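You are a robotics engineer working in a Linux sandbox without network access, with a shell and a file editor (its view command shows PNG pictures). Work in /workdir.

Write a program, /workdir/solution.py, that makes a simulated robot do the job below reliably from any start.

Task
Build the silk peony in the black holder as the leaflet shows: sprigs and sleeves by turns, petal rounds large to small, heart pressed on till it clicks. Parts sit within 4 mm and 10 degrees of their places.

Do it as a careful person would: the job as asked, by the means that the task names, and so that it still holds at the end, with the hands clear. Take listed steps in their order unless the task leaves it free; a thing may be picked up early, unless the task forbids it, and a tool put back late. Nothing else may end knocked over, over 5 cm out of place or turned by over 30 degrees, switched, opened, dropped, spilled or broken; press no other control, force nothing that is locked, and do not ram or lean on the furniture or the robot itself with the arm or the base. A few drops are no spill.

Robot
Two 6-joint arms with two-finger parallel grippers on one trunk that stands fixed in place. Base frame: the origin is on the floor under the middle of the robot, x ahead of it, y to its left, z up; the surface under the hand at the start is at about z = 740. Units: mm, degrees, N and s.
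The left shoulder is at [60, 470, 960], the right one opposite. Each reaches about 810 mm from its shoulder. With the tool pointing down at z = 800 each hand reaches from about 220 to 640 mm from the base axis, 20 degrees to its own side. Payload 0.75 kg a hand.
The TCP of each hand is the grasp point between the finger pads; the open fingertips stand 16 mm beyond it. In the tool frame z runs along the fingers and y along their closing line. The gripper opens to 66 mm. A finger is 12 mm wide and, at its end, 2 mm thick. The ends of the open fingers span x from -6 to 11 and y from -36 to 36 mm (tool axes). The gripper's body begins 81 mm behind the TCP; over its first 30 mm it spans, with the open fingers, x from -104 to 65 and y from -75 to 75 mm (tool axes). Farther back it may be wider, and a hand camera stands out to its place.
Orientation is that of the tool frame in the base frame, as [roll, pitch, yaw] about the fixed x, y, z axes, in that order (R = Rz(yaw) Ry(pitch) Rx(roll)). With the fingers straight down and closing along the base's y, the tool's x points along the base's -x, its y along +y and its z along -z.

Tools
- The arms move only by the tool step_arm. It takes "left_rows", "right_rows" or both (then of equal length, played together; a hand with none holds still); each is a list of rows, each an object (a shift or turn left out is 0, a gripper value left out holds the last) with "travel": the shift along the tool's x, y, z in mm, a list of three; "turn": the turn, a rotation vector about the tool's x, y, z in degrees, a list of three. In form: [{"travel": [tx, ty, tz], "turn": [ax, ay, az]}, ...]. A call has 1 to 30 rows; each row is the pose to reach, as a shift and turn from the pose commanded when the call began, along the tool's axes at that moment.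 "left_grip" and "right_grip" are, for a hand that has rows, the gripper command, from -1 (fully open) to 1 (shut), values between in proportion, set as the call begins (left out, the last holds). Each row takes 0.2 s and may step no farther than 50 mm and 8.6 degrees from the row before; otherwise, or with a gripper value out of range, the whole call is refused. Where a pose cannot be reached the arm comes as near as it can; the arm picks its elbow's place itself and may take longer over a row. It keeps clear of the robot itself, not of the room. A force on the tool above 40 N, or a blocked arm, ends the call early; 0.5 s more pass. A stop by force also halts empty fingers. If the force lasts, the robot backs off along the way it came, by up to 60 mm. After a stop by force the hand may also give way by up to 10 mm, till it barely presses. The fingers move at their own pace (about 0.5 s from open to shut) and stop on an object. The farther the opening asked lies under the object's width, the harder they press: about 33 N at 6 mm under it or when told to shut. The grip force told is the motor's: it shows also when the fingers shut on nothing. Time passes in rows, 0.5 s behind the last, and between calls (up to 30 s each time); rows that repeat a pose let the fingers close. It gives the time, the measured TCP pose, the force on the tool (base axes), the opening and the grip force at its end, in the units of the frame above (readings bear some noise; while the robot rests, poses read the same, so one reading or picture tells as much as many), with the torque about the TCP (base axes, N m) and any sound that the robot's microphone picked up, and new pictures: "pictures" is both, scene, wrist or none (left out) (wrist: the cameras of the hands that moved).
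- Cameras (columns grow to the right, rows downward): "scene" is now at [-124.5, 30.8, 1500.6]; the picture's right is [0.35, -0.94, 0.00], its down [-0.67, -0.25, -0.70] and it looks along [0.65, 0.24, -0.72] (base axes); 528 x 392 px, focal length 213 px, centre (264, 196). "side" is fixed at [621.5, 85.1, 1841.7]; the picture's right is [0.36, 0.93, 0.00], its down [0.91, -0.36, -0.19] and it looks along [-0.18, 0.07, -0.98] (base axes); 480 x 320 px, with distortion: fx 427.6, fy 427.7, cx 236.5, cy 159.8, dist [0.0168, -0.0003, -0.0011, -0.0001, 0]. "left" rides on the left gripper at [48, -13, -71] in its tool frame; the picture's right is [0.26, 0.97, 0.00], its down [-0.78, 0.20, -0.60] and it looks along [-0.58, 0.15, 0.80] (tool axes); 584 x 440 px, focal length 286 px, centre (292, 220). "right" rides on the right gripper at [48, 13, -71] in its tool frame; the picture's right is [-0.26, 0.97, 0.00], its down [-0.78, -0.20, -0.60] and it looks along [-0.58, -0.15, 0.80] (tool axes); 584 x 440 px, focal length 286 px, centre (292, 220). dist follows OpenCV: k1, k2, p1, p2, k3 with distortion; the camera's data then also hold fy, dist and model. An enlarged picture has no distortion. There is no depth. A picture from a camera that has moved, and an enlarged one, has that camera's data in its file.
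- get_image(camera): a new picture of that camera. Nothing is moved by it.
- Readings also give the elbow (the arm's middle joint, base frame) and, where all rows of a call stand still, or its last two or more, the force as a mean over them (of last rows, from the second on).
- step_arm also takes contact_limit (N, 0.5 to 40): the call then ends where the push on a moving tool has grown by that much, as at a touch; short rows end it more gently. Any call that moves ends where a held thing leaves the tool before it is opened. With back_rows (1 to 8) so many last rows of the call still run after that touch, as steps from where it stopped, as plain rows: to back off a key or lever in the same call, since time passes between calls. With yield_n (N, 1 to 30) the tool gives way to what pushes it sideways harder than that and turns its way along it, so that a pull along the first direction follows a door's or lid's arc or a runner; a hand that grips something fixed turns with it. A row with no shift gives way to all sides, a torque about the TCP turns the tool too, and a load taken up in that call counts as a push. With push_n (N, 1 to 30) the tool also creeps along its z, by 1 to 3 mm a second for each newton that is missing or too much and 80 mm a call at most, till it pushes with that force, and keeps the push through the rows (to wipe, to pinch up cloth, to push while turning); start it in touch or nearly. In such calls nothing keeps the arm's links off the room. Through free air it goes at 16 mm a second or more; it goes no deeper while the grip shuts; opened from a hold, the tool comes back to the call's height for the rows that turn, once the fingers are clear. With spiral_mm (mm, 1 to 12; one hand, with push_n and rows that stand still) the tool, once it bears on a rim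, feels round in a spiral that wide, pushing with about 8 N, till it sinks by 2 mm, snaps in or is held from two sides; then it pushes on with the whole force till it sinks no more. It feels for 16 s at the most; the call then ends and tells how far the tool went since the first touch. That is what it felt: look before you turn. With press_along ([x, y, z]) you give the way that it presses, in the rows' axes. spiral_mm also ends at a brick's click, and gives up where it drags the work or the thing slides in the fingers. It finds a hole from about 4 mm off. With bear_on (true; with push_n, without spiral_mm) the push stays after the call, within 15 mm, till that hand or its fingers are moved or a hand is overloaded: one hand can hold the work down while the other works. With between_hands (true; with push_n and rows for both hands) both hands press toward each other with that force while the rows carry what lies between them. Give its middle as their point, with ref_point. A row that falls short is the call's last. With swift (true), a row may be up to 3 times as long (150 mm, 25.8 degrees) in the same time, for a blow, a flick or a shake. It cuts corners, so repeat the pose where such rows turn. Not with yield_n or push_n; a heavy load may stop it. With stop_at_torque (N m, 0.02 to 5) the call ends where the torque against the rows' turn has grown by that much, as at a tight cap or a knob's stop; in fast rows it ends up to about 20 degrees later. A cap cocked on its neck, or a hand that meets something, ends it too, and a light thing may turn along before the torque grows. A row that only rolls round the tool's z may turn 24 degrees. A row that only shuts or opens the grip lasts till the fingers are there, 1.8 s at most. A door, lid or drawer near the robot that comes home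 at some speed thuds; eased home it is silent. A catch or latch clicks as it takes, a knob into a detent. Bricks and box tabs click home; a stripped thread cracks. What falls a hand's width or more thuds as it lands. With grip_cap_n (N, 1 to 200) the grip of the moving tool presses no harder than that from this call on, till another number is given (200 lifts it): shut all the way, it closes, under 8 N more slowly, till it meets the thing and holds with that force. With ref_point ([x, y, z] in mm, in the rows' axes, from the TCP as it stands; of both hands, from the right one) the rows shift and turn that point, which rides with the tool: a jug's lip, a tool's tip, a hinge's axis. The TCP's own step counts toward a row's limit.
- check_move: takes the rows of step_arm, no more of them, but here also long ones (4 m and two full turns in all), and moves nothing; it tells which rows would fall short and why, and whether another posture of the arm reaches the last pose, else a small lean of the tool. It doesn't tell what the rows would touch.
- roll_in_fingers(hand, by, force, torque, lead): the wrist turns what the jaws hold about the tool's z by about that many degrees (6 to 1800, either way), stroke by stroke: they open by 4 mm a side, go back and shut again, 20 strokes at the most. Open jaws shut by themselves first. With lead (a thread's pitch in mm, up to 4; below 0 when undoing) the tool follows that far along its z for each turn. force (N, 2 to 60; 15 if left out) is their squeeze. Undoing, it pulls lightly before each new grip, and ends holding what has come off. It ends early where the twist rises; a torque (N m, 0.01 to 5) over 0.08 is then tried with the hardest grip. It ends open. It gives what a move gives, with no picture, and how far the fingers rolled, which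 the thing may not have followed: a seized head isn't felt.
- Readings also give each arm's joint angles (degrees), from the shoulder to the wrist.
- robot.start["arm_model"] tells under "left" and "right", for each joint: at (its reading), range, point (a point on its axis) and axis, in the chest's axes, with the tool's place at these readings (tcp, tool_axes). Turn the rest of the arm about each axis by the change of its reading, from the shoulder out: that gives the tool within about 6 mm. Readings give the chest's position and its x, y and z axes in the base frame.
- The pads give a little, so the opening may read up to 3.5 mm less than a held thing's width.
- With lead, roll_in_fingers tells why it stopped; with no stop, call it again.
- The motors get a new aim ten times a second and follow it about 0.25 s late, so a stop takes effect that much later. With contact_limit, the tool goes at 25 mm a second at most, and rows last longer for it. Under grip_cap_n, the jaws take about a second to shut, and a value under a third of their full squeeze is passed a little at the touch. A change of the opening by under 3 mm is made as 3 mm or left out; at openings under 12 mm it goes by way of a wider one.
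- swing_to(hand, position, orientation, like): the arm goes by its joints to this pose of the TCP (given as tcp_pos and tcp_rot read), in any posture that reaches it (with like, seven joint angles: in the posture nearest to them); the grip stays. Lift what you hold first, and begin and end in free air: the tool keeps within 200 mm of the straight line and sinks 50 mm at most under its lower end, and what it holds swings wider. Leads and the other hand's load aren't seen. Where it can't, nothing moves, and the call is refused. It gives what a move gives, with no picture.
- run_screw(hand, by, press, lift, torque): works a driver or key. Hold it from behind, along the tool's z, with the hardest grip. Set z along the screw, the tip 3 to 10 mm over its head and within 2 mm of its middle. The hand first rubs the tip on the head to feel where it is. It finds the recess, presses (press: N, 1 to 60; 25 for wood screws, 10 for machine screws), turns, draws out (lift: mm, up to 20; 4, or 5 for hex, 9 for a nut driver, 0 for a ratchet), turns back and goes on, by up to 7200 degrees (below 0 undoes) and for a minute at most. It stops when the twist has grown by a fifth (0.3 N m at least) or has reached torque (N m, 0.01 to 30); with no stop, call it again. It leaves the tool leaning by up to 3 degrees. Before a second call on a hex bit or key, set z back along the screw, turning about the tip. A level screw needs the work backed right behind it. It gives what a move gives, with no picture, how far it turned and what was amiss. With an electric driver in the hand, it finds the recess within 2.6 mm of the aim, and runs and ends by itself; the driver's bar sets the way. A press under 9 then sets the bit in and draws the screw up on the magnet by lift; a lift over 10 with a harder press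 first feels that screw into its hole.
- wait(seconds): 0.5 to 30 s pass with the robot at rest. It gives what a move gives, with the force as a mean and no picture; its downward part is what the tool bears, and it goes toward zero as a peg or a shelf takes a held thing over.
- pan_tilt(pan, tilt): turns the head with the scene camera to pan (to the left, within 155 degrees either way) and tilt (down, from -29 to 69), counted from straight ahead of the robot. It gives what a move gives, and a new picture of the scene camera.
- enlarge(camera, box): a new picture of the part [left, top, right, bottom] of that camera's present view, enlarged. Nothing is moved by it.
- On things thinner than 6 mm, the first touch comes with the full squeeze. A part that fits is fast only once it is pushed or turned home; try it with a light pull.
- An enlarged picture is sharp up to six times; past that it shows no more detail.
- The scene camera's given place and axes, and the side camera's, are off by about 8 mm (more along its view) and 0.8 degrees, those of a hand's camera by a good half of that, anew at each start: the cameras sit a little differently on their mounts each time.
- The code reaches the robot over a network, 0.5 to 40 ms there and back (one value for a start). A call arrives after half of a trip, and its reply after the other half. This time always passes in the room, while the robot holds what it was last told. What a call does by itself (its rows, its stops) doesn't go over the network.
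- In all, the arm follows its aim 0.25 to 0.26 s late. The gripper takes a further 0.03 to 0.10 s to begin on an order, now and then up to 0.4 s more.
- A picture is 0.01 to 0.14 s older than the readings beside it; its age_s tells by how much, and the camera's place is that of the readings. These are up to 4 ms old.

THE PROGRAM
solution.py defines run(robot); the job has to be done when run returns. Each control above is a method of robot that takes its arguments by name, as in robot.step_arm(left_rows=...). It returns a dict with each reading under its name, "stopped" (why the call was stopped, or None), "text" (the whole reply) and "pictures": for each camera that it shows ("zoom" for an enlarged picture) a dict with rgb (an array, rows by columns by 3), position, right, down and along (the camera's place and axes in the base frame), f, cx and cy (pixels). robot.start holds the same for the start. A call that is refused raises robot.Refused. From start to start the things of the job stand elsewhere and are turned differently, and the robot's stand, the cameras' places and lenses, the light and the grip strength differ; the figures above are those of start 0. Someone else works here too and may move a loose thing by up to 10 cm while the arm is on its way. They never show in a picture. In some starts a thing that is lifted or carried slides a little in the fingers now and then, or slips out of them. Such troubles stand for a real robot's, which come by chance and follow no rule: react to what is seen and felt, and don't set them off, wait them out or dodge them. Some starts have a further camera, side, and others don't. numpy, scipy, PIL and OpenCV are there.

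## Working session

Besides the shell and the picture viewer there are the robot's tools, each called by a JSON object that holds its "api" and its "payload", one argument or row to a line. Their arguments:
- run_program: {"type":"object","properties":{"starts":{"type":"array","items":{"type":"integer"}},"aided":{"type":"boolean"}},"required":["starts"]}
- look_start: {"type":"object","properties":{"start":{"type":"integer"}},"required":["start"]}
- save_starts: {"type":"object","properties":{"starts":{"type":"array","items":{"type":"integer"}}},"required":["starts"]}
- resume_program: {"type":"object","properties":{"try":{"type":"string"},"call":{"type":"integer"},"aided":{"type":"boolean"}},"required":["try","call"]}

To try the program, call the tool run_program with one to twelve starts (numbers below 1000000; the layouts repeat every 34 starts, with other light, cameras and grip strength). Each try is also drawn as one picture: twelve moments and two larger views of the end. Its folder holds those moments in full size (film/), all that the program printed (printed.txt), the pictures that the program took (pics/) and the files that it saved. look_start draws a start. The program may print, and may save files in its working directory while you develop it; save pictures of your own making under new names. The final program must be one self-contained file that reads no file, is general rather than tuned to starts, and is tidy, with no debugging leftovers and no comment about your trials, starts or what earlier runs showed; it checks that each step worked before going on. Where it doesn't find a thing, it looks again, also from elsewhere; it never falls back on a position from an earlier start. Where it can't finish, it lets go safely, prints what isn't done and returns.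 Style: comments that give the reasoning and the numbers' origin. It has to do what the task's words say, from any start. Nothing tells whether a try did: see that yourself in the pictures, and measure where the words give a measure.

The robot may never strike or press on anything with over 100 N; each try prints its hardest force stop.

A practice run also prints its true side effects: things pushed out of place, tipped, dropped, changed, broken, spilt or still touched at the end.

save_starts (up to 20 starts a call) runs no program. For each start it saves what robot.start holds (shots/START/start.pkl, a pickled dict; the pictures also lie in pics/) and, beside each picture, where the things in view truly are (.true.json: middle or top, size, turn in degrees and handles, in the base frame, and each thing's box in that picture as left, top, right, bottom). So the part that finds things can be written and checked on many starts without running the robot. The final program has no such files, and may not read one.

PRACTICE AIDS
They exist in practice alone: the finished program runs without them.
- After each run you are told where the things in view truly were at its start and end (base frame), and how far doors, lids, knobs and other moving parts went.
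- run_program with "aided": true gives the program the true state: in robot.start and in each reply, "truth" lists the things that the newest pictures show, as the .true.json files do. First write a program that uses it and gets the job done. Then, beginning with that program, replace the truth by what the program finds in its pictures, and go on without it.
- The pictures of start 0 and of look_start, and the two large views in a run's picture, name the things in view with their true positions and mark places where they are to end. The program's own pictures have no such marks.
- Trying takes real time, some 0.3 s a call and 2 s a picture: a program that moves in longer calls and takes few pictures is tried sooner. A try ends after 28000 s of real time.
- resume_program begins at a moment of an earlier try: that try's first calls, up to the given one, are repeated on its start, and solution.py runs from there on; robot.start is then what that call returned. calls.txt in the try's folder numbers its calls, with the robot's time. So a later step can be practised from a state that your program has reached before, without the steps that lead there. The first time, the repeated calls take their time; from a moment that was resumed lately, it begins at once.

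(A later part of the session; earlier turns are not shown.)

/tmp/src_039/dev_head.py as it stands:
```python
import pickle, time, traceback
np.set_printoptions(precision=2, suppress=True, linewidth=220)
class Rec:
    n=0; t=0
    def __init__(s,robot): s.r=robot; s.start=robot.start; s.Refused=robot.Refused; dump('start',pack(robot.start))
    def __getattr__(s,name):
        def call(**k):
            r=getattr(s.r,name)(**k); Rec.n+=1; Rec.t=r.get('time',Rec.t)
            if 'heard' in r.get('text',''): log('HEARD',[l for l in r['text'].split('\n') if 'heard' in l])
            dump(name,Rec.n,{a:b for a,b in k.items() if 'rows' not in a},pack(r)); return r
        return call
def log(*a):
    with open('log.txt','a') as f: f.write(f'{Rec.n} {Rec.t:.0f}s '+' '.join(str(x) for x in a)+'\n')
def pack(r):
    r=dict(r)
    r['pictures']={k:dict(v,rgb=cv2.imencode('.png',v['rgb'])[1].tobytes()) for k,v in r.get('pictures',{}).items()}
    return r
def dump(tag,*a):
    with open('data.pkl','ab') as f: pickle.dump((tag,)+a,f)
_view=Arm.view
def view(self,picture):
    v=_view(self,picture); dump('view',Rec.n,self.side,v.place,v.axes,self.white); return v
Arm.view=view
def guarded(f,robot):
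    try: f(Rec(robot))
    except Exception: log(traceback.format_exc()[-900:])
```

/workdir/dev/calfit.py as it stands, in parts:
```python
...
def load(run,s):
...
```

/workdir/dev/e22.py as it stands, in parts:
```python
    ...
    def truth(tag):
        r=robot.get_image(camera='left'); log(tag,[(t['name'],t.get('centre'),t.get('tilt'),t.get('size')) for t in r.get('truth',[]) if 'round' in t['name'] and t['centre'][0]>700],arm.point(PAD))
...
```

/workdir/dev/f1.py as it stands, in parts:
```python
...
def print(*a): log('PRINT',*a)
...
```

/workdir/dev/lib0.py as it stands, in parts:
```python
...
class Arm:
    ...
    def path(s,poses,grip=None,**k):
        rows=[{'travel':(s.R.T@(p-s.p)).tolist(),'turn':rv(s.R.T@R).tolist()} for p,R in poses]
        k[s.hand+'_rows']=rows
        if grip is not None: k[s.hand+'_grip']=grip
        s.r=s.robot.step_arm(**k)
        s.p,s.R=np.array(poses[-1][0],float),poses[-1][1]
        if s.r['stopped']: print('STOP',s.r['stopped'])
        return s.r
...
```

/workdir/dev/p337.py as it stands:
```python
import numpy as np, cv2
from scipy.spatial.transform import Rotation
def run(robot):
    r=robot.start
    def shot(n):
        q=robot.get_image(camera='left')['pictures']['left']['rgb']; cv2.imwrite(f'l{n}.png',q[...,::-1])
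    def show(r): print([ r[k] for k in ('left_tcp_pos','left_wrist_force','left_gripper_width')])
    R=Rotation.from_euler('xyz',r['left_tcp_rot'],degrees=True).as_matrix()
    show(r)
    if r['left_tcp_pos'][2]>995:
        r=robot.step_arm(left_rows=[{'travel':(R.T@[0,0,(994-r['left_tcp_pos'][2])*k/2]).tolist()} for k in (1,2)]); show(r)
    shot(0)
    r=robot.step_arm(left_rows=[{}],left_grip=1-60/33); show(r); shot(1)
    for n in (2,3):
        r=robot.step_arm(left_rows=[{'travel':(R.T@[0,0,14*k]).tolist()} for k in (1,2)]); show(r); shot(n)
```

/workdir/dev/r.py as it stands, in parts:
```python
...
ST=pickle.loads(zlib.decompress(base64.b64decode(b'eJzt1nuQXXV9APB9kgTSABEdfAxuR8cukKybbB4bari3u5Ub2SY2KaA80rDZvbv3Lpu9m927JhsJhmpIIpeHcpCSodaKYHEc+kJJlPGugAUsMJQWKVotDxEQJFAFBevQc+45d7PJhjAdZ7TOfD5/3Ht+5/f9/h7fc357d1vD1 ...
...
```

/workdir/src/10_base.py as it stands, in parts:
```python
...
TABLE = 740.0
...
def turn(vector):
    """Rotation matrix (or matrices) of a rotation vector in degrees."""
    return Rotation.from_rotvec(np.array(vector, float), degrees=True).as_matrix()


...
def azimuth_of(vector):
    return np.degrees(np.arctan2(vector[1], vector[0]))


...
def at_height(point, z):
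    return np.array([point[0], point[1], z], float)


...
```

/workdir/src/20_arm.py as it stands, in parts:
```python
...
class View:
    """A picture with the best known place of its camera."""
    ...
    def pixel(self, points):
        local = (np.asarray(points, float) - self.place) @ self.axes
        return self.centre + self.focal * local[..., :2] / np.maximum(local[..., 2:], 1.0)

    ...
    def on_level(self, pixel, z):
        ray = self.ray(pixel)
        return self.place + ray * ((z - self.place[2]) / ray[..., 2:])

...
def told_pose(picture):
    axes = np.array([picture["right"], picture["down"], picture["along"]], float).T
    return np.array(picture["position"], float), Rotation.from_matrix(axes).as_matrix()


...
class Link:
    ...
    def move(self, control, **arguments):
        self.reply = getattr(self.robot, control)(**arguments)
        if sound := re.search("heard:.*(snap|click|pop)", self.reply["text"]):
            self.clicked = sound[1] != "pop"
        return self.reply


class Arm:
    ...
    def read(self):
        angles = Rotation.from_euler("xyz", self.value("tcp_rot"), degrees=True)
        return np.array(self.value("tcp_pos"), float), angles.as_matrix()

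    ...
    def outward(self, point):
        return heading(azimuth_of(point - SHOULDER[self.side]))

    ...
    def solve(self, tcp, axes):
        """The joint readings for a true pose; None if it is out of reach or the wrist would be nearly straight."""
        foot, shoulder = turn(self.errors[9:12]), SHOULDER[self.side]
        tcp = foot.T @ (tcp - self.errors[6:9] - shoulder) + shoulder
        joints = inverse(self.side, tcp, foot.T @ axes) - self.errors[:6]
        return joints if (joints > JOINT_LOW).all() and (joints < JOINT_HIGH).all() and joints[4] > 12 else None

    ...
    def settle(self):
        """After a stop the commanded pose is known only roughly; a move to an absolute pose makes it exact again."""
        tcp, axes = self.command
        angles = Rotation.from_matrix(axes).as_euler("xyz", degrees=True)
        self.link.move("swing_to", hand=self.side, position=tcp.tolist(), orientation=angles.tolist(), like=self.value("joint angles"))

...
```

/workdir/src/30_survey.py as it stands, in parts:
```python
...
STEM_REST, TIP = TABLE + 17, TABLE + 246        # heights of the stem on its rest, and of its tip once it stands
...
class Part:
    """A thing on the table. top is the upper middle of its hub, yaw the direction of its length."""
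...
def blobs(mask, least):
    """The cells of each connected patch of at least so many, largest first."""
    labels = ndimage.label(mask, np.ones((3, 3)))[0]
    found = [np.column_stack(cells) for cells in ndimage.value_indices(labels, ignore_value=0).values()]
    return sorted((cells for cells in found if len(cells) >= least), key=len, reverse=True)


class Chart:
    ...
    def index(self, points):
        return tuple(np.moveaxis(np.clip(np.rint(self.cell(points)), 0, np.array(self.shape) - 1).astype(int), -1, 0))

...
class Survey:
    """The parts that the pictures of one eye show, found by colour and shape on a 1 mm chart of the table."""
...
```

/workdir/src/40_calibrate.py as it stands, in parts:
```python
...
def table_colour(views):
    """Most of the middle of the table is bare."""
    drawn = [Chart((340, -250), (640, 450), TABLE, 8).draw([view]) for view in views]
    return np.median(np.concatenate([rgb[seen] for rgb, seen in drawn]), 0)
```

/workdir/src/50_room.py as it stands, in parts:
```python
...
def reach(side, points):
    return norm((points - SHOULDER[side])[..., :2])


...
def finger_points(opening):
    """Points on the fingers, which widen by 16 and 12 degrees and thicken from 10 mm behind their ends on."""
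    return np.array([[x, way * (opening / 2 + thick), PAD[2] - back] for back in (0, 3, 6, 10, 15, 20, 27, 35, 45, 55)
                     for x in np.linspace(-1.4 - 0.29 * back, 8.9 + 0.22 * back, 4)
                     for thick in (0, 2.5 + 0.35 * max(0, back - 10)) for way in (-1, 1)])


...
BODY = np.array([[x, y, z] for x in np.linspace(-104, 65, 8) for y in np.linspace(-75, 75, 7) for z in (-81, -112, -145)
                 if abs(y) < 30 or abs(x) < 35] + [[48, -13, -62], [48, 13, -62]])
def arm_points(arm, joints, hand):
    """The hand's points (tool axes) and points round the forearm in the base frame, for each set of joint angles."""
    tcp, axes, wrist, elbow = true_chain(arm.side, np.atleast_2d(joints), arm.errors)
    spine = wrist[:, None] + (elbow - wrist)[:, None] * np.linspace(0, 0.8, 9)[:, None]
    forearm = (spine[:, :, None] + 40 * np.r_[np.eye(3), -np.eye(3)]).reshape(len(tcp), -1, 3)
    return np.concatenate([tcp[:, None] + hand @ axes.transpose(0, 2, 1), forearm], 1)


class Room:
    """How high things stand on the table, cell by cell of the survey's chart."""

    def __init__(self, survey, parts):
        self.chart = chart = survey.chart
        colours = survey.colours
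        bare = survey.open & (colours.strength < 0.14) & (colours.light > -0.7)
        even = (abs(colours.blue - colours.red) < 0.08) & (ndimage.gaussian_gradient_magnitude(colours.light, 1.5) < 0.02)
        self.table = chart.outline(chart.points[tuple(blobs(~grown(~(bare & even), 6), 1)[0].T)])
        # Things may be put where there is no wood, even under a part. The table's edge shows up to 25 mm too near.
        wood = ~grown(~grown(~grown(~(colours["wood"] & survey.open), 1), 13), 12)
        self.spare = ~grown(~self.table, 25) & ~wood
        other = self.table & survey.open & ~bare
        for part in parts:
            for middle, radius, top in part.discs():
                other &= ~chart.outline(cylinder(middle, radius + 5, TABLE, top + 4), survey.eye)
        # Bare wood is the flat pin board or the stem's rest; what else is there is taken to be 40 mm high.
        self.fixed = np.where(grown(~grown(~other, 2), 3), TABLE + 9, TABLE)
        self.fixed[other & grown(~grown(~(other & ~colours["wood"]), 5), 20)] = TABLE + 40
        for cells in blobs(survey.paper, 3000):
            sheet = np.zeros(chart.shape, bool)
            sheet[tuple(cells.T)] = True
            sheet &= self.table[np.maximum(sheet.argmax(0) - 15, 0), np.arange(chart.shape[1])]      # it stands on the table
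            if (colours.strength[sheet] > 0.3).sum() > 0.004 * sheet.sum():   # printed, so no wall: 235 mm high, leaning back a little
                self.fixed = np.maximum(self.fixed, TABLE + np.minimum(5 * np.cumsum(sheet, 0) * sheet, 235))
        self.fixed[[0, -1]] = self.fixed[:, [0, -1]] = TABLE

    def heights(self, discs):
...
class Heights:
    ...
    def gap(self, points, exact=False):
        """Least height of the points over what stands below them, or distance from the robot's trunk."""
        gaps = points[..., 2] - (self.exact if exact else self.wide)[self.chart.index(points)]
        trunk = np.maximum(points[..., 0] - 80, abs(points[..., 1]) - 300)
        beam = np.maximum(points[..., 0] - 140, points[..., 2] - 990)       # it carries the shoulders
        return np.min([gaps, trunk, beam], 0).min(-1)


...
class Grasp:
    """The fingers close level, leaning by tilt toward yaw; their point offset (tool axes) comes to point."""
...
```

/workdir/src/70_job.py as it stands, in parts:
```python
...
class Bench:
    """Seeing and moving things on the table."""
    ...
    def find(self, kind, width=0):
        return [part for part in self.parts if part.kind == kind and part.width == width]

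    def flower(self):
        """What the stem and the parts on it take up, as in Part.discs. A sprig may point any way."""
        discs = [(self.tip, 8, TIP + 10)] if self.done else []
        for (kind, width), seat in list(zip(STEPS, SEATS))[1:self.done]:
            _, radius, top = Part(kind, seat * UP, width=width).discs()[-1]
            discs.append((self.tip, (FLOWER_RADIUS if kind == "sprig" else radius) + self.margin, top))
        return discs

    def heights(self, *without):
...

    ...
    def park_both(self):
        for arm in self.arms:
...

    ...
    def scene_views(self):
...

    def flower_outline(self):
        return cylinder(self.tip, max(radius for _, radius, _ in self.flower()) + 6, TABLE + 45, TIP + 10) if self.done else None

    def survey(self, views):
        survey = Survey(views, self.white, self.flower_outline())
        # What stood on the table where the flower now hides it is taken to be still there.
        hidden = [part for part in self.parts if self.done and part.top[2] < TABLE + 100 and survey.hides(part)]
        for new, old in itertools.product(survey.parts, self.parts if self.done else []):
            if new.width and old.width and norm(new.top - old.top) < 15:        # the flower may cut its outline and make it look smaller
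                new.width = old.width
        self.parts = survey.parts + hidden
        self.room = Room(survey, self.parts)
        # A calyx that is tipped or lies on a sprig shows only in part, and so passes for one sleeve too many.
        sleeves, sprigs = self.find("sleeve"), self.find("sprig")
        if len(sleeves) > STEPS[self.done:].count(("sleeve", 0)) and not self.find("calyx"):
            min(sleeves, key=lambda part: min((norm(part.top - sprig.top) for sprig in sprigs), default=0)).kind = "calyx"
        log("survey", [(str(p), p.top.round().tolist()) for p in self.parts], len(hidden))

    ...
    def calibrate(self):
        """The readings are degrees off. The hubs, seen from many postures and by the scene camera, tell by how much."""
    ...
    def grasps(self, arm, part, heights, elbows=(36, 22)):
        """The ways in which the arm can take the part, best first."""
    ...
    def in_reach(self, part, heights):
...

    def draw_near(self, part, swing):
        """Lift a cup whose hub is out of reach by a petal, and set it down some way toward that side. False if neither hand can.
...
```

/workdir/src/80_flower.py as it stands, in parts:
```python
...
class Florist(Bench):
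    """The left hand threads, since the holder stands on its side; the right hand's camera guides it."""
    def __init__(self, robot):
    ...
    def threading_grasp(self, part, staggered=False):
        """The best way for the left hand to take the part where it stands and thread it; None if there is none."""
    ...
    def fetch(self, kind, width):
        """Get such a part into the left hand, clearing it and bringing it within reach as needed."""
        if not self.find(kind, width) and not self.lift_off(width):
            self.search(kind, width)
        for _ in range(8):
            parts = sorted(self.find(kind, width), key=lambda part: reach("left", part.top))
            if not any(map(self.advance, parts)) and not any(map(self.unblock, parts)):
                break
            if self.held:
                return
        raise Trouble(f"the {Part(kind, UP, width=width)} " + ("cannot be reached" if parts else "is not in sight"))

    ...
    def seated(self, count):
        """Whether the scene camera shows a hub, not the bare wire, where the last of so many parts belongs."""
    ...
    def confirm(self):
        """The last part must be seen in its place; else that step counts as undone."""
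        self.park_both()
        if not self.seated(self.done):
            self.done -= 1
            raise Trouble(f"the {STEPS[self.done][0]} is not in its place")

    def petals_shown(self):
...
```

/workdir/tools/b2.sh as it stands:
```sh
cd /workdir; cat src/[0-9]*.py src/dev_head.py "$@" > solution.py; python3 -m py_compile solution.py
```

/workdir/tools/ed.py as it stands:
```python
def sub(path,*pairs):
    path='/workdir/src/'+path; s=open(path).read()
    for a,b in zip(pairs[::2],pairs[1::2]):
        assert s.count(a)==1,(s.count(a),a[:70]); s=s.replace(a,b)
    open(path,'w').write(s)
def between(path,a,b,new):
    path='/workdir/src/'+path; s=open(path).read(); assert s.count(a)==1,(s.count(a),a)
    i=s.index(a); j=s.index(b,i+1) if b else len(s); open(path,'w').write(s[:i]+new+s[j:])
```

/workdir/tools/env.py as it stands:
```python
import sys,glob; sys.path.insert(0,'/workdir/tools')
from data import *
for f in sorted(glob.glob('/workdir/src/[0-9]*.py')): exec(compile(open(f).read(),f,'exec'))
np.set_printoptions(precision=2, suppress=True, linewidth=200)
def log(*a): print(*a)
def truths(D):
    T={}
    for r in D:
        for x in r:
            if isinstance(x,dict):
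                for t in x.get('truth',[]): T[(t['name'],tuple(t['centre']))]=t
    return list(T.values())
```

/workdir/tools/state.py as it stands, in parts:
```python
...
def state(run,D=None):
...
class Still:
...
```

```bash
cd /workdir; cat > /tmp/off.py <<'E'
exec(open('/workdir/tools/state.py').read().split("if sys.argv[0]")[0])
import json,os,time
def log(*a): pass
def build(run,first,last,truth,holder,done):
    def pic(n):
        d=json.load(open(f'/workdir/runs/{run}/pics/{n:03d}_zoom.json')); d['rgb']=cv2.imread(f'/workdir/runs/{run}/pics/{n:03d}_zoom.png')[...,::-1].copy(); return d
    P=[pic(n) for n in range(first,first+8)]; told=told_pose(P[0])
    start=pickle.load(open('/workdir/shots/14/start.pkl','rb'))
    B=Florist(Still(start)); tiles=[View(p,*told) for p in P]; B.white=table_colour(tiles)
    S=Survey(tiles,B.white)
    R=[p for p in S.parts if p.width]; rays=[tiles[0].pixel(p.top) for p in R]
    def f(v):
        V=View(P[0],told[0]+v[:3],turn(v[3:])@told[1]); return np.r_[np.ravel([V.on_level(px,747.5)[:2]-truth[p.width] for p,px in zip(R,rays)]),v/[8,8,8,.8,.8,.8]*0.5]
    v=least_squares(f,np.zeros(6)).x; B.scene=told[0]+v[:3],turn(v[3:])@told[1]
    B.done=done; B.tip=np.array([*holder,TIP]); B.ring=at_height(B.tip,780); B.parts=[Part('holder',B.ring)]
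    B.survey([View(pic(n),*B.scene) for n in range(last,last+8)])
    print([(str(p),p.top.round().tolist()) for p in B.parts]); return B
def table(B,p,arm):
    H=B.heights(p); out=azimuth_of(arm.outward(p.top)); print('reach',reach(arm.side,p.top),'out',out)
    for sw in range(-90,91,15):
        row=[]
        for tilt in (0,10,18,24,30,37,43,52):
            g=Grasp(p,out+sw,tilt); j=arm.solve(g.tcp,g.axes)
            if j is None: row.append('     --      '); continue
            pts=arm_points(arm,j,BODY)
            row.append('%3.0f/%4.0f/%4.0f'%(H.gap(g.tcp + finger_points(g.opening + 1) @ g.axes.T, exact=True),H.gap(pts[:,:len(BODY)])[0],H.gap(pts[:,len(BODY):])[0]))
        print('%4d'%sw,*row)
def A(): return build('098_start344',5,1047,dict(zip((122,112,98,84,70,56,42),[(541,423),(440,230),(351,449),(604,208),(572,-31),(393,-40),(537,58)])),(424,68),12)
def Bb(): return build('098_start346',5,844,dict(zip((122,112,98,84,70,56,42),[(637,433),(426,299),(415,444),(562,243),(569,10),(385,-30),(469,-31)])),(405,141),8)
E
cat > /tmp/t1.py <<'E'
exec(open('/tmp/off.py').read())
B=A(); p=Part('round',[587,50,747.5],width=70); B.parts.append(p); table(B,p,B.left)
print(B.threading_grasp(p), B.in_reach(p,B.heights(p)))
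H=B.heights(); cv2.imwrite('/workdir/view/b.png',cv2.applyColorMap(np.uint8(np.clip((H.exact-740)**.5*16,0,255))[::-1,::-1],cv2.COLORMAP_TURBO))
B=Bb()
for p in B.find('round',122): table(B,p,B.left)
H=B.heights(); I=cv2.applyColorMap(np.uint8(np.clip((H.exact-740)**.5*16,0,255))[::-1,::-1],cv2.COLORMAP_TURBO)
cv2.imwrite('/workdir/view/b.png',np.hstack([cv2.imread('/workdir/view/b.png')[100:600,200:900],I[100:600,200:900]]))
E
python3 /tmp/t1.py
```

```text
[('42 mm petal round', [524.0, 175.0, 748.0]), ('56 mm petal round', [536.0, 275.0, 748.0]), ('42 mm petal round', [720.0, -42.0, 748.0]), ('stamen', [616.0, -174.0, 747.0]), ('heart', [318.0, -236.0, 756.0]), ('holder', [424.0, 68.0, 780.0])]
reach 673.8909407315103 out -38.55358213336614
 -90      --            --            --            --            --            --            --            --      
 -75      --            --            --            --            --            --            --            --      
 -60      --            --            --            --            --            --            --            --      
 -45      --            --            --            --            --            --         2/ -61/ 117   2/ -51/ 102
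 -30      --            --            --            --         2/-107/ 143   2/-132/ 120   2/-139/ 107   2/-151/  83
 -15      --            --            --         2/-102/  34   2/-125/  70   2/-132/  63   2/-151/ 107   2/-172/  83
   0      --            --            --         2/-121/  -9   2/-131/ -26   2/-161/ -39   2/-172/ -53      --      
  15      --            --            --         2/-139/ -30   2/-161/ -55   2/-173/ -79   2/-193/-101   2/-210/-125
  30      --            --            --            --         2/-149/ -66   2/-173/ -88   2/-184/-116   2/-210/-154
  45      --            --            --            --            --            --         2/-193/-120   2/-210/-141
  60      --            --            --            --            --            --            --            --      
  75      --            --            --            --            --            --            --            --      
  90      --            --            --            --            --            --            --            --      
None False
[('42 mm petal round', [469.0, -32.0, 748.0]), ('112 mm petal round', [423.0, 304.0, 748.0]), ('98 mm petal round', [415.0, 445.0, 748.0]), ('56 mm petal round', [385.0, -29.0, 748.0]), ('70 mm petal round', [593.0, 325.0, 748.0]), ('heart', [354.0, -247.0, 756.0]), ('holder', [405.0, 141.0, 780.0])]
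```

View /workdir/view/b.png

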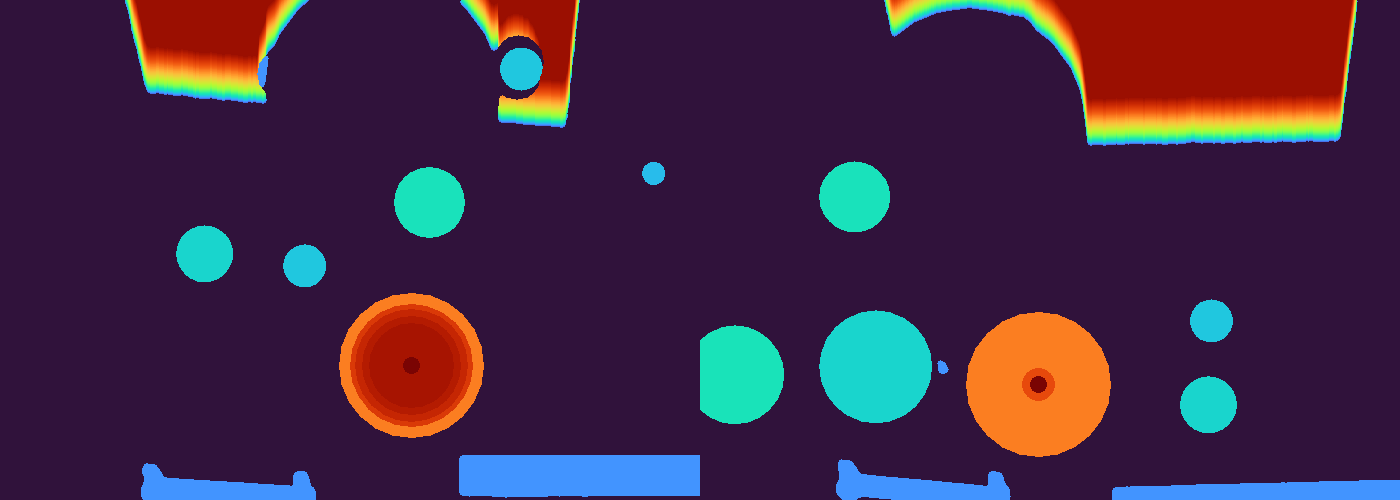

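```bash
cd /workdir; cat > /tmp/t2.py <<'E'
exec(open('/tmp/off.py').read())
class Hit(Exception): pass
def log(*a):
    if a[0]=='draw': raise Hit(a[2:])
def scan(B,p):
  for m in (0,-8,-16,-24,-32,-40):
    B.margin=m; t=time.time(); H=B.heights(p); row=[m]
    for arm in B.arms: row.append([(round(g.yaw),g.tilt) for g in itertools.islice(B.grasps(arm,p,H),3)])
    row.append(bool(B.threading_grasp(p)))
    try: any(B.draw_near(p,s) for s in (0,30,-30,60,-60,90,-90))
    except Hit as e: row.append(e.args[0])
    print(*row,round(time.time()-t,1))
B=A(); B.setbacks=4; p=Part('round',[587,50,747.5],width=70); B.parts.append(p); scan(B,p)
B=Bb(); B.setbacks=4; p=Part('round',[477,207,747.5],width=122); B.parts+=[p,Part('round',[563,238,747.5],width=84)]; scan(B,p); B.margin=0; table(B,p,B.left)
E
python3 /tmp/t2.py
```

```text
[('42 mm petal round', [524.0, 175.0, 748.0]), ('56 mm petal round', [536.0, 275.0, 748.0]), ('42 mm petal round', [720.0, -42.0, 748.0]), ('stamen', [616.0, -174.0, 747.0]), ('heart', [318.0, -236.0, 756.0]), ('holder', [424.0, 68.0, 780.0])]
0 [] [] False 0.7
-8 [] [] False ('left', array([587. ,  50. , 747.5]), -30, 70, 0, 25) 0.4
-16 [] [] False ('left', array([587. ,  50. , 747.5]), -30, 70, 0, 25) 0.4
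-24 [(-69, 30)] [] True ('right', array([587. ,  50. , 747.5]), 0, 70, 0, 35) 0.3
-32 [(-39, 24), (-54, 24), (-69, 30)] [] True ('right', array([587. ,  50. , 747.5]), 0, 70, 0, 35) 0.3
-40 [(-39, 30), (-39, 24), (-54, 24)] [] True ('right', array([587. ,  50. , 747.5]), 0, 70, 0, 35) 0.3
[('42 mm petal round', [469.0, -32.0, 748.0]), ('112 mm petal round', [423.0, 304.0, 748.0]), ('98 mm petal round', [415.0, 445.0, 748.0]), ('56 mm petal round', [385.0, -29.0, 748.0]), ('70 mm petal round', [593.0, 325.0, 748.0]), ('heart', [354.0, -247.0, 756.0]), ('holder', [405.0, 141.0, 780.0])]
0 [] [] False 0.5
-8 [(43, -25), (43, -25)] [] True 0.5
-16 [(28, -25), (13, -25), (43, -25)] [] True 0.4
-24 [(-77, 40), (-77, 43), (-137, 37)] [] True 0.4
-32 [(-77, 24), (-77, 34), (-77, 30)] [] True 0.3
-40 [(-77, 24), (-77, 34), (-62, 34)] [] True 0.3
reach 493.0091277045487 out -32.23944335752176
 -90   4/-156/  75   3/-139/ 144   2/-127/ 141   2/ -28/ 133   2/ -15/ 153   2/ -12/ 139   2/   3/  99  -3/ -12/  75
 -75 -96/-156/  75   3/-108/ 140   2/ -47/ 147   2/ -28/ 153   2/ -27/ 150   2/ -12/ 139   2/   5/ 126   2/  -6/ 102
 -60 -106/ -44/  75 -83/ -44/ 135   2/ -38/ 138   2/ -38/ 139   2/ -39/ 130   2/ -27/ 116   2/ -12/ 126   2/  -6/ 102
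 -45 -106/-156/  75 -93/ -48/  72   2/ -46/ 128   2/ -48/ 128   2/ -51/ 130   2/ -41/ 116   2/ -44/ 103   2/  -6/  79
 -30 -96/-156/  75 -93/-151/  72 -92/ -69/ 130 -82/ -58/ 133   2/ -63/ 130   2/ -56/ 116   2/ -61/ 103   2/ -51/  79
 -15 -96/ -75/  75 -87/-155/  72 -92/-150/  65 -92/-150/ 123      --       -90/ -70/ 115 -84/ -77/ 103      --      
   0 -96/-156/  75 -99/-160/  72 -111/-157/  65 -105/-159/  58      --            --            --            --      
  15 -96/ -63/  75 -108/-160/  32 -118/-165/  25 -120/-169/  58      --       -125/-182/  35 -127/-189/  98      --      
  30 -96/ -63/  75 -108/ -72/  32 -118/-135/  25 -120/-169/  18 -122/-175/   8 -125/-182/  -5 -127/-189/  21 -131/-201/  -3
  45 -86/ -63/  75 -108/-137/  32 -111/-180/ -46 -120/-151/ -54 -122/-148/   8 -125/-196/  -5 -127/-205/ -19 -131/-201/  -3
  60   4/ -63/  75 -99/-168/  32 -111/-180/ -46 -114/-189/ -54 -116/-207/ -23 -119/-216/ -77 -127/-224/ -90 -131/-239/ -43
  75   4/ -63/  75 -90/-168/  32 -103/-180/ -27 -105/-189/ -94 -116/-199/-103 -119/-216/ -56 -122/-224/ -69 -127/-239/ -43
  90   4/ -63/  75 -99/-168/  32 -111/-180/ -46 -114/-189/ -76 -116/-207/ -85 -119/-216/ -98 -122/-224/ -90 -127/-239/ -43
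```

```bash
cd /workdir; for r in runs/09[3-8]_*; do echo $r $(stat -c %y $r/solution.py | cut -c12-16) $(stat -c %y $r/film.png | cut -c12-16); done | awk '{printf "%s %s-%s; ", substr($1,6), $2, $3}'; echo; stat -c '%y %n' backup/final_09[348].py dev/p337.py tools/fp.py| cut -c12-19,36-; sed -n 1,40p tools/state.py | cut -c1-200; nproc
```

```text
093_start318 21:25-00:00; 093_start319 21:25-00:00; 093_start320 21:25-00:00; 093_start321 21:25-00:00; 093_start323 21:25-00:00; 093_start324 21:25-00:00; 093_start325 21:25-00:00; 093_start326 21:25-00:00; 093_start327 21:25-00:00; 093_start328 21:25-00:00; 094_start329 22:05-00:00; 094_start330 22:06-00:00; 094_start331 22:06-00:00; 094_start332 22:05-00:00; 094_start333 22:05-00:00; 094_start334 22:05-00:00; 094_start335 22:06-00:00; 094_start336 22:05-00:00; 094_start337 22:05-00:00; 094_start338 22:05-00:00; 095_start332 22:45-00:00; 095_start337 22:45-00:00; 096_start337 00:02-00:00; 097_start337 00:25-00:00; 098_start339 01:30-00:00; 098_start340 01:30-00:00; 098_start341 01:30-00:00; 098_start342 01:30-00:00; 098_start343 01:30-00:00; 098_start344 01:30-00:00; 098_start345 01:30-00:00; 098_start346 01:31-00:00; 098_start347 01:30-00:00; 098_start348 01:30-00:00; 
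21:24:55 backup/final_093.py
22:05:02 backup/final_094.py
01:28:49 backup/final_098.py
00:25:34 dev/p337.py
22:44:51 tools/fp.py
# state(run): calibration of a logged run
exec(open('/workdir/tools/env.py').read())
import base64,pickle,re,zlib
def dump(*a): pass
def state(run,D=None):
    D=D or load(run); L=open(f'/workdir/runs/{run}/log.txt').read()
    S=[r for r in D if r[0]=='state']
    if S: return S[0][1],D
    vals=np.array(re.search(r'calibrated \S+ \[.*?\] \[(.*?)\]',L,re.S)[1].split(),float)
    told=told_pose([r for r in D if r[0]=='pan_tilt'][0][3]['pictures']['scene'])
    tiles=[View(r[3]['pictures']['zoom'],*told) for r in D if r[0]=='enlarge' and r[2]['camera']=='scene'][:8]
    tip=[r[2] for r in D if r[0]=='foot' and r[3]!='stem']
    start={k:v for k,v in D[0][1].items() if k!='truth'}; start['pictures']={k:dict(v,rgb=np.zeros_like(v['rgb'])) for k,v in start['pictures'].items()}
    tip=tip[0] if tip else None
    return dict(errors=vals[:36].reshape(2,18),white={r[2]:r[5] for r in D if r[0]=='view'},start=start,scene=(told[0]+vals[36:39],turn(vals[39:42])@told[1]),
                swhite=table_colour(tiles),tip=tip,ring=None if tip is None else at_height(tip,780)),D
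class Still:
    Refused=KeyError
    def __init__(s,start): s.start=start
def offline(run,done,first):
    "Florist as it stood after the survey whose first tile is call first"
    st,D=state(run); B=Florist(Still(st['start'])); B.scene,B.white,B.tip,B.ring,B.done=st['scene'],st['swhite'],st['tip'],st['ring'],done
    for arm,e in zip(B.arms,st['errors']): arm.errors=e; arm.white=st['white'][arm.side]
    B.link.reply=[r[3] for r in D if r[0] in('step_arm','swing_to') and r[1]<first][-1]
    B.survey([View(r[3]['pictures']['zoom'],*B.scene) for r in D if r[0]=='enlarge' and first<=r[1]<first+8]); return B,D
def views(D,*calls):
    out=[]
    for c in calls:
        p=[r for r in D if r[0] in('enlarge','get_image') and r[1]==c][0]; v=[r for r in D if r[0]=='view' and r[1]==c][0]
        out.append(View(list(p[3]['pictures'].values())[0],v[3],v[4]))
    return out,v[5]
if sys.argv[0].endswith('state.py'):
    st,D=state(sys.argv[1]); st=dict(st,done=int(sys.argv[2]))
    open('/workdir/dev/r.py','w').write('import base64,zlib\nST=pickle.loads(zlib.decompress(base64.b64decode(%r)))\n'%base64.b64encode(zlib.compress(pickle.dumps(st)))+'''
def resumed(robot):
    robot.start=ST['start']; dump('state',ST)
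    B=Florist(robot); B.link.move('wait',seconds=0.5)
    B.scene,B.white,B.tip,B.ring,B.done=ST['scene'],ST['swhite'],ST['tip'],ST['ring'],ST['done']
    for arm,e in zip(B.arms,ST['errors']): arm.errors=e; arm.white=ST['white'][arm.side]; arm.settle()
    B.survey(B.scene_views())
2
```

```bash
cd /workdir; python3 - <<'E'
exec(open('tools/ed.py').read())
sub('50_room.py',"""    def __init__(self, survey, parts):
        self.chart = chart = survey.chart""","""    def __init__(self, survey, parts, leaflets=None):
        self.chart = chart = survey.chart""",
"""        for cells in blobs(survey.paper, 3000):
            sheet = np.zeros(chart.shape, bool)
            sheet[tuple(cells.T)] = True
            sheet &= self.table[np.maximum(sheet.argmax(0) - 15, 0), np.arange(chart.shape[1])]      # it stands on the table
            if (colours.strength[sheet] > 0.3).sum() > 0.004 * sheet.sum():   # printed, so no wall: 235 mm high, leaning back a little
                self.fixed = np.maximum(self.fixed, TABLE + np.minimum(5 * np.cumsum(sheet, 0) * sheet, 235))
        self.fixed[[0, -1]] = self.fixed[:, [0, -1]] = TABLE
""","""        self.leaflets = self.find_leaflets(survey) if leaflets is None else leaflets
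        self.fixed = np.maximum(self.fixed, TABLE + self.leaflets)
        self.fixed[[0, -1]] = self.fixed[:, [0, -1]] = TABLE

    def find_leaflets(self, survey):
        \"\"\"Their heights over the table: 235 mm, leaning back a little.\"\"\"
        heights = np.zeros(self.chart.shape)
        for cells in blobs(survey.paper, 3000):
            sheet = np.zeros(self.chart.shape, bool)
            sheet[tuple(cells.T)] = True
            sheet &= self.table[np.maximum(sheet.argmax(0) - 15, 0), np.arange(sheet.shape[1])]     # it stands on the table
            if (survey.colours.strength[sheet] > 0.3).sum() > 0.004 * sheet.sum():                  # printed, so no wall
                heights = np.maximum(heights, np.minimum(5 * np.cumsum(sheet, 0) * sheet, 235))
        return heights
""")
sub('70_job.py',"""        self.room = Room(survey, self.parts)
""","""        # The leaves and petals cut up the leaflet behind them, so it stays as it was charted. Its printed flowers are no parts.
        self.room = Room(survey, self.parts, self.room.leaflets if self.done > 1 else None)
        self.parts = [part for part in self.parts if self.room.leaflets[survey.chart.index(part.top)] < 100]
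""",
"""max(radius for _, radius, _ in self.flower()) + 6, TABLE + 45""","""max(radius for _, radius, _ in self.flower()) + 6, TABLE + 45""")
sub('80_flower.py',"""        for _ in range(8):
            parts = sorted(self.find(kind, width), key=lambda part: reach("left", part.top))
            if not any(map(self.advance, parts)) and not any(map(self.unblock, parts)):
                break
""","""        for _ in range(10):
            parts = sorted(self.find(kind, width), key=lambda part: reach("left", part.top))
            if not any(map(self.advance, parts)) and not any(map(self.unblock, parts)):
                if self.margin <= -16:
                    break
                self.margin -= 8        # as a last resort, the hand gives up the 16 mm by which Heights keeps it off the flower
""",
"""        self.park_both()
        if not self.seated(self.done):
""","""        self.park_both()
        self.margin = 0
        if not self.seated(self.done):
""",
"""        self.park_both()
        for arm in self.arms:
            arm.settle()
""","""        self.park_both()
        self.margin = 0
        for arm in self.arms:
            arm.settle()
""")
E
grep -n "def index" -A6 src/30_survey.py
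cat > /tmp/t3.py <<'E'
exec(open('/tmp/off.py').read().replace("B.done=done;","B.survey([View(p,*B.scene) for p in P]); print(len(B.parts)); B.done=done;"))
B=A(); I=[cv2.applyColorMap(np.uint8(np.clip((B.heights().exact-740)**.5*16,0,255))[::-1,::-1],cv2.COLORMAP_TURBO)[100:600,200:900]]
class Hit(Exception): pass
def log(*a):
    if a[0] in('draw','travel'): raise Hit(a)
B.setbacks=1; B.parts.append(Part('round',[587,50,747.5],width=70))
try: B.fetch('round',70)
except Hit as e: print(B.margin,e)
except Trouble as e: print(B.margin,e)
B=Bb(); I.append(cv2.applyColorMap(np.uint8(np.clip((B.heights().exact-740)**.5*16,0,255))[::-1,::-1],cv2.COLORMAP_TURBO)[100:600,200:900])
cv2.imwrite('/workdir/view/b.png',cv2.resize(np.hstack(I),None,fx=.6,fy=.6))
E
python3 /tmp/t3.py; grep -n -m3 get_image <(awk '$1>900' runs/098_start344/calls.txt); awk '$1>965 && $1<1005' runs/098_start344/calls.txt | awk '{printf "%s:%s ",$1,substr($4,1,3)}'; tail -8 tools/state.py
```

```text
127:    def index(self, points):
128-        return tuple(np.moveaxis(np.clip(np.rint(self.cell(points)), 0, np.array(self.shape) - 1).astype(int), -1, 0))
129-
130-    def draw(self, views):
131-        """The pictures, which share one eye, blended; and where there is any."""
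132-        total, weights = np.zeros(self.shape + (3,), np.float32), np.zeros(self.shape, np.float32)
133-        for view in views:
18
[('42 mm petal round', [524.0, 175.0, 748.0]), ('56 mm petal round', [536.0, 275.0, 748.0]), ('stamen', [616.0, -174.0, 747.0]), ('heart', [318.0, -236.0, 756.0]), ('holder', [424.0, 68.0, 780.0])]
-8 ('draw', <__main__.Part object at 0x7f0077455cc0>, 'left', array([587. ,  50. , 747.5]), -30, 70, 0, 25)
18
[('42 mm petal round', [469.0, -32.0, 748.0]), ('112 mm petal round', [423.0, 304.0, 748.0]), ('98 mm petal round', [415.0, 445.0, 748.0]), ('56 mm petal round', [385.0, -29.0, 748.0]), ('70 mm petal round', [593.0, 325.0, 748.0]), ('heart', [354.0, -247.0, 756.0]), ('holder', [405.0, 141.0, 780.0])]
98:998 1384.3 s get_image
966:ste 967:ste 968:ste 969:ste 970:ste 971:ste 972:ste 973:enl 974:ste 975:ste 976:enl 977:ste 978:enl 979:ste 980:ste 981:ste 982:ste 983:swi 984:swi 985:enl 986:enl 987:enl 988:enl 989:enl 990:enl 991:enl 992:enl 993:enl 994:enl 995:enl 996:ste 997:ste 998:get 999:ste 1000:ste 1001:ste 1002:ste 1003:swi 1004:swi def resumed(robot):
    robot.start=ST['start']; dump('state',ST)
    B=Florist(robot); B.link.move('wait',seconds=0.5)
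    B.scene,B.white,B.tip,B.ring,B.done=ST['scene'],ST['swhite'],ST['tip'],ST['ring'],ST['done']
    for arm,e in zip(B.arms,ST['errors']): arm.errors=e; arm.white=ST['white'][arm.side]; arm.settle()
    B.survey(B.scene_views())
    return B
''')
```

{"api": "save_starts", "payload": {
  "starts": [344]
}}

```text
shots/344: start.pkl, pics/000_scene.true.json, pics/000_right.true.json, pics/000_left.true.json, pics/000_side.true.json
```

View /workdir/view/b.png

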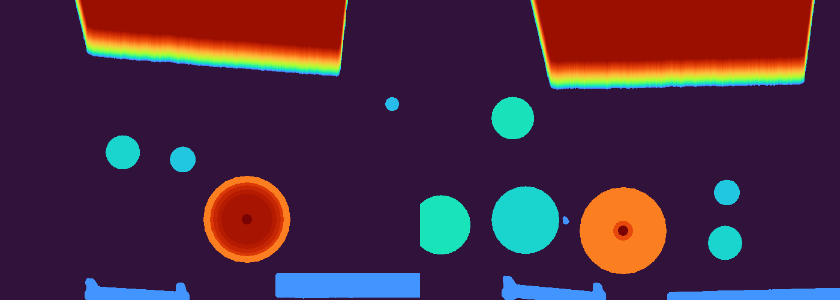

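```bash
cd /workdir; cat > tools/state2.py <<'E'
# state2.py run start done holder_x holder_y : dev/r.py for a final-build run, by replaying its calibration pictures
exec(open('/workdir/tools/state.py').read().split("if sys.argv[0]")[0])
import json,os
run,sn,done=sys.argv[1],sys.argv[2],int(sys.argv[3])
start=pickle.load(open(f'/workdir/shots/{sn}/start.pkl','rb')); start.pop('truth',None)
fs=iter(sorted((f for f in glob.glob(f'/workdir/runs/{run}/pics/*.png') if not os.path.basename(f).startswith('000')),key=lambda f:int(os.path.basename(f).split('_')[0])))
def nxt():
    f=next(fs); d=json.load(open(f[:-4]+'.json')); d['rgb']=cv2.imread(f)[...,::-1].copy(); return dict(start,pictures={f[:-4].split('_')[-1]:d})
class R(Still):
    def pan_tilt(s,**k): return nxt()
    enlarge=get_image=pan_tilt
Bench.travel=Bench.park=lambda *a:None
def log(*a):
    if a[0]=='calibrated': print(a[:3])
B=Florist(R(start)); B.calibrate(); ring=B.find('holder')[0].top; print(ring)
st0={k:v for k,v in start.items()}; st0['pictures']={k:dict(v,rgb=np.zeros_like(v['rgb'])) for k,v in start['pictures'].items()}
st=dict(errors=[a.errors for a in B.arms],white={a.side:a.white for a in B.arms},covered=[a.covered for a in B.arms],start=st0,scene=B.scene,swhite=B.white,
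        tip=at_height(ring,TIP),ring=ring,done=done,leaflets=B.room.leaflets.astype(np.uint8))
open('/workdir/dev/r.py','w').write('import base64,zlib,types\nST=pickle.loads(zlib.decompress(base64.b64decode(%r)))\n'%base64.b64encode(zlib.compress(pickle.dumps(st)))+'''
def resumed(robot):
    robot.start=ST['start']
    B=Florist(robot); B.link.move('wait',seconds=0.5)
    B.scene,B.white,B.tip,B.ring,B.done=ST['scene'],ST['swhite'],ST['tip'],ST['ring'],ST['done']
    for arm,e,c in zip(B.arms,ST['errors'],ST['covered']): arm.errors=e; arm.covered=c; arm.white=ST['white'][arm.side]; arm.command=arm.read(); arm.settle()
    B.room=types.SimpleNamespace(leaflets=ST['leaflets'].astype(float))
    B.survey(B.scene_views())
    return B
''')
E
python3 tools/state2.py 098_start344 344 12 && sh tools/b2.sh dev/r.py dev/r4.py; cat dev/r4.py
```

```text
('calibrated', np.float64(0.1289814672989973), [43, 67, 27])
[423.45  68.8  780.02]
def main(robot):
    B=resumed(robot); end=min(len(STEPS),B.done+1)
    while B.done<end: B.attempt(B.step)
    log('DONE')
def run(robot): guarded(main,robot)
```

{"api": "resume_program", "payload": {
  "try": "098_start344",
  "call": 984
}}

```text
start 344: the program ran to its end; ended at 1518 s after 98 calls; force stops 0; side effects: none; picture: runs/100_start344/film.png
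truly, at the start (base frame, mm): stem holder middle [424.0, 68.0, 760.0], turned 2.0 degrees; flower stem middle [297.0, 224.0, 757.0], turned 177.0 degrees; leaf sprig middle [386.0, -178.0, 746.0], turned -93.0 degrees; stem sleeve middle [320.0, 81.0, 751.0], turned 26.0 degrees; leaf sprig middle [456.0, -165.0, 746.0], turned -102.0 degrees; stem sleeve middle [264.0, -45.0, 751.0], turned 112.0 degrees; leaf sprig middle [564.0, -180.0, 746.0], turned -120.0 degrees; stem sleeve middle [343.0, -292.0, 751.0], turned 167.0 degrees; calyx middle [515.0, -287.0, 746.0], turned 101.0 degrees; petal round middle [541.0, 423.0, 747.0], turned 75.0 degrees; petal round middle [440.0, 230.0, 751.0], turned -157.0 degrees; petal round middle [351.0, 449.0, 754.0], turned 124.0 degrees; petal round middle [604.0, 208.0, 754.0], turned 1.0 degrees; petal round middle [572.0, -31.0, 753.0], turned -76.0 degrees; petal round middle [393.0, -40.0, 752.0], turned 35.0 degrees; petal round middle [537.0, 58.0, 750.0], turned 43.0 degrees
truly, at the end (base frame, mm): stem holder middle [424.0, 68.0, 760.0], turned 1.0 degrees; flower stem middle [424.0, 68.0, 868.0], turned -87.0 degrees; leaf sprig middle [424.0, 68.0, 818.0], turned -67.0 degrees; stem sleeve middle [424.0, 67.0, 863.0], turned 107.0 degrees; leaf sprig middle [424.0, 68.0, 849.0], turned -28.0 degrees; stem sleeve middle [424.0, 68.0, 832.0], turned 172.0 degrees; leaf sprig middle [424.0, 67.0, 879.0], turned -131.0 degrees; stem sleeve middle [423.0, 68.0, 893.0], turned 163.0 degrees; calyx middle [423.0, 68.0, 910.0], turned 108.0 degrees; petal round middle [423.0, 68.0, 923.0], turned 32.0 degrees; petal round middle [423.0, 68.0, 935.0], turned -170.0 degrees; petal round middle [423.0, 68.0,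 945.0], turned 125.0 degrees; petal round middle [423.0, 68.0, 953.0], turned -22.0 degrees; petal round middle [424.0, 68.0, 959.0], turned -34.0 degrees; petal round middle [536.0, 274.0, 752.0], turned 66.0 degrees; petal round middle [512.0, 186.0, 750.0], turned 49.0 degrees
```

```bash
cd /workdir; grep -v -E "travel|watching" runs/100_start344/log.txt | cut -c1-190 | head -30; python3 tools/final.py; cp solution.py backup/final_101.py; rm -rf backup/src_101; cp -r src backup/src_101; diff backup/final_098.py solution.py | grep -c '^>'
```

```text
11 1379s survey [('42 mm petal round', [522.0, 177.0, 748.0]), ('56 mm petal round', [533.0, 276.0, 748.0]), ('stamen', [618.0, -172.0, 747.0]), ('heart', [319.0, -236.0, 756.0])] 0
15 1386s search [('56 mm petal round', [531.0, 277.0, 748.0]), ('42 mm petal round', [521.0, 178.0, 748.0])]
17 1391s search [('42 mm petal round', [523.0, 177.0, 748.0]), ('stamen', [619.0, -166.0, 747.0]), ('heart', [309.0, -244.0, 756.0])]
19 1396s search [('heart', [314.0, -260.0, 756.0])]
21 1400s search [('56 mm petal round', [532.0, 277.0, 748.0]), ('42 mm petal round', [523.0, 177.0, 748.0])]
25 1410s search [('stamen', [617.0, -173.0, 747.0]), ('heart', [317.0, -235.0, 756.0])]
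27 1414s search [('stamen', [617.0, -172.0, 747.0]), ('heart', [312.0, -238.0, 756.0])]
29 1418s search [('70 mm petal round', [586.0, 52.0, 748.0]), ('stamen', [618.0, -171.0, 747.0])]
30 1424s draw 70 mm petal round left [586.44  51.69 747.5 ] -30 70 0 25
39 1438s down [0.33 0.3  0.66] [ 0.3  -0.01 -0.2 ] [3.2 4.4 2.8 2.3 3.5 4.5 4.2]
40 1440s pinched 1.6 10.3 [-14.7, 9.8, 3.8]
49 1451s down [-0.08  0.49  0.13] [-0.28  0.11  0.38] [-2.8  3.4  4.   3.6  4.3  4.3  4.3]
56 1461s inspect 70 mm petal round [558.01 119.35 748.26] [-2.74  2.55  0.76] 0.012233942412890211
62 1467s down [ 1.02 -0.58 -0.63] [ 0.19  0.19 -0.06] [3.6 3.7 3.  2.6 3.5 5.8]
63 1468s gripped 70 mm petal round 12.1 -95.19649645777307 18 [-0.31  0.   -0.95] [ 5.37 -0.   19.37]
68 1477s watch [(55, 205), (115, 205)]
74 1489s sight 70 mm petal round mouth [0.62 1.39 0.11] 0.07 end [2.43 0.57 0.45] 0.03
87 1504s above 6 [-0.21 -0.06 -2.26]
88 1505s enter [-0.56  0.3  -1.07] [7.7, -9.2, 3.8]
89 1506s enter [-0.69  0.38  1.73] [9.0, -9.2, 3.1]
90 1507s enter [ 0.21 -0.32  6.95] [9.8, -11.3, 2.8]
94 1511s led 36.5 [ 0.06 -0.49 35.34]
95 1512s opened 21 20.9
98 1518s confirm ('round', 70) 13.5
98 1518s DONE
unused run
1777 lines, widest 155
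22
```

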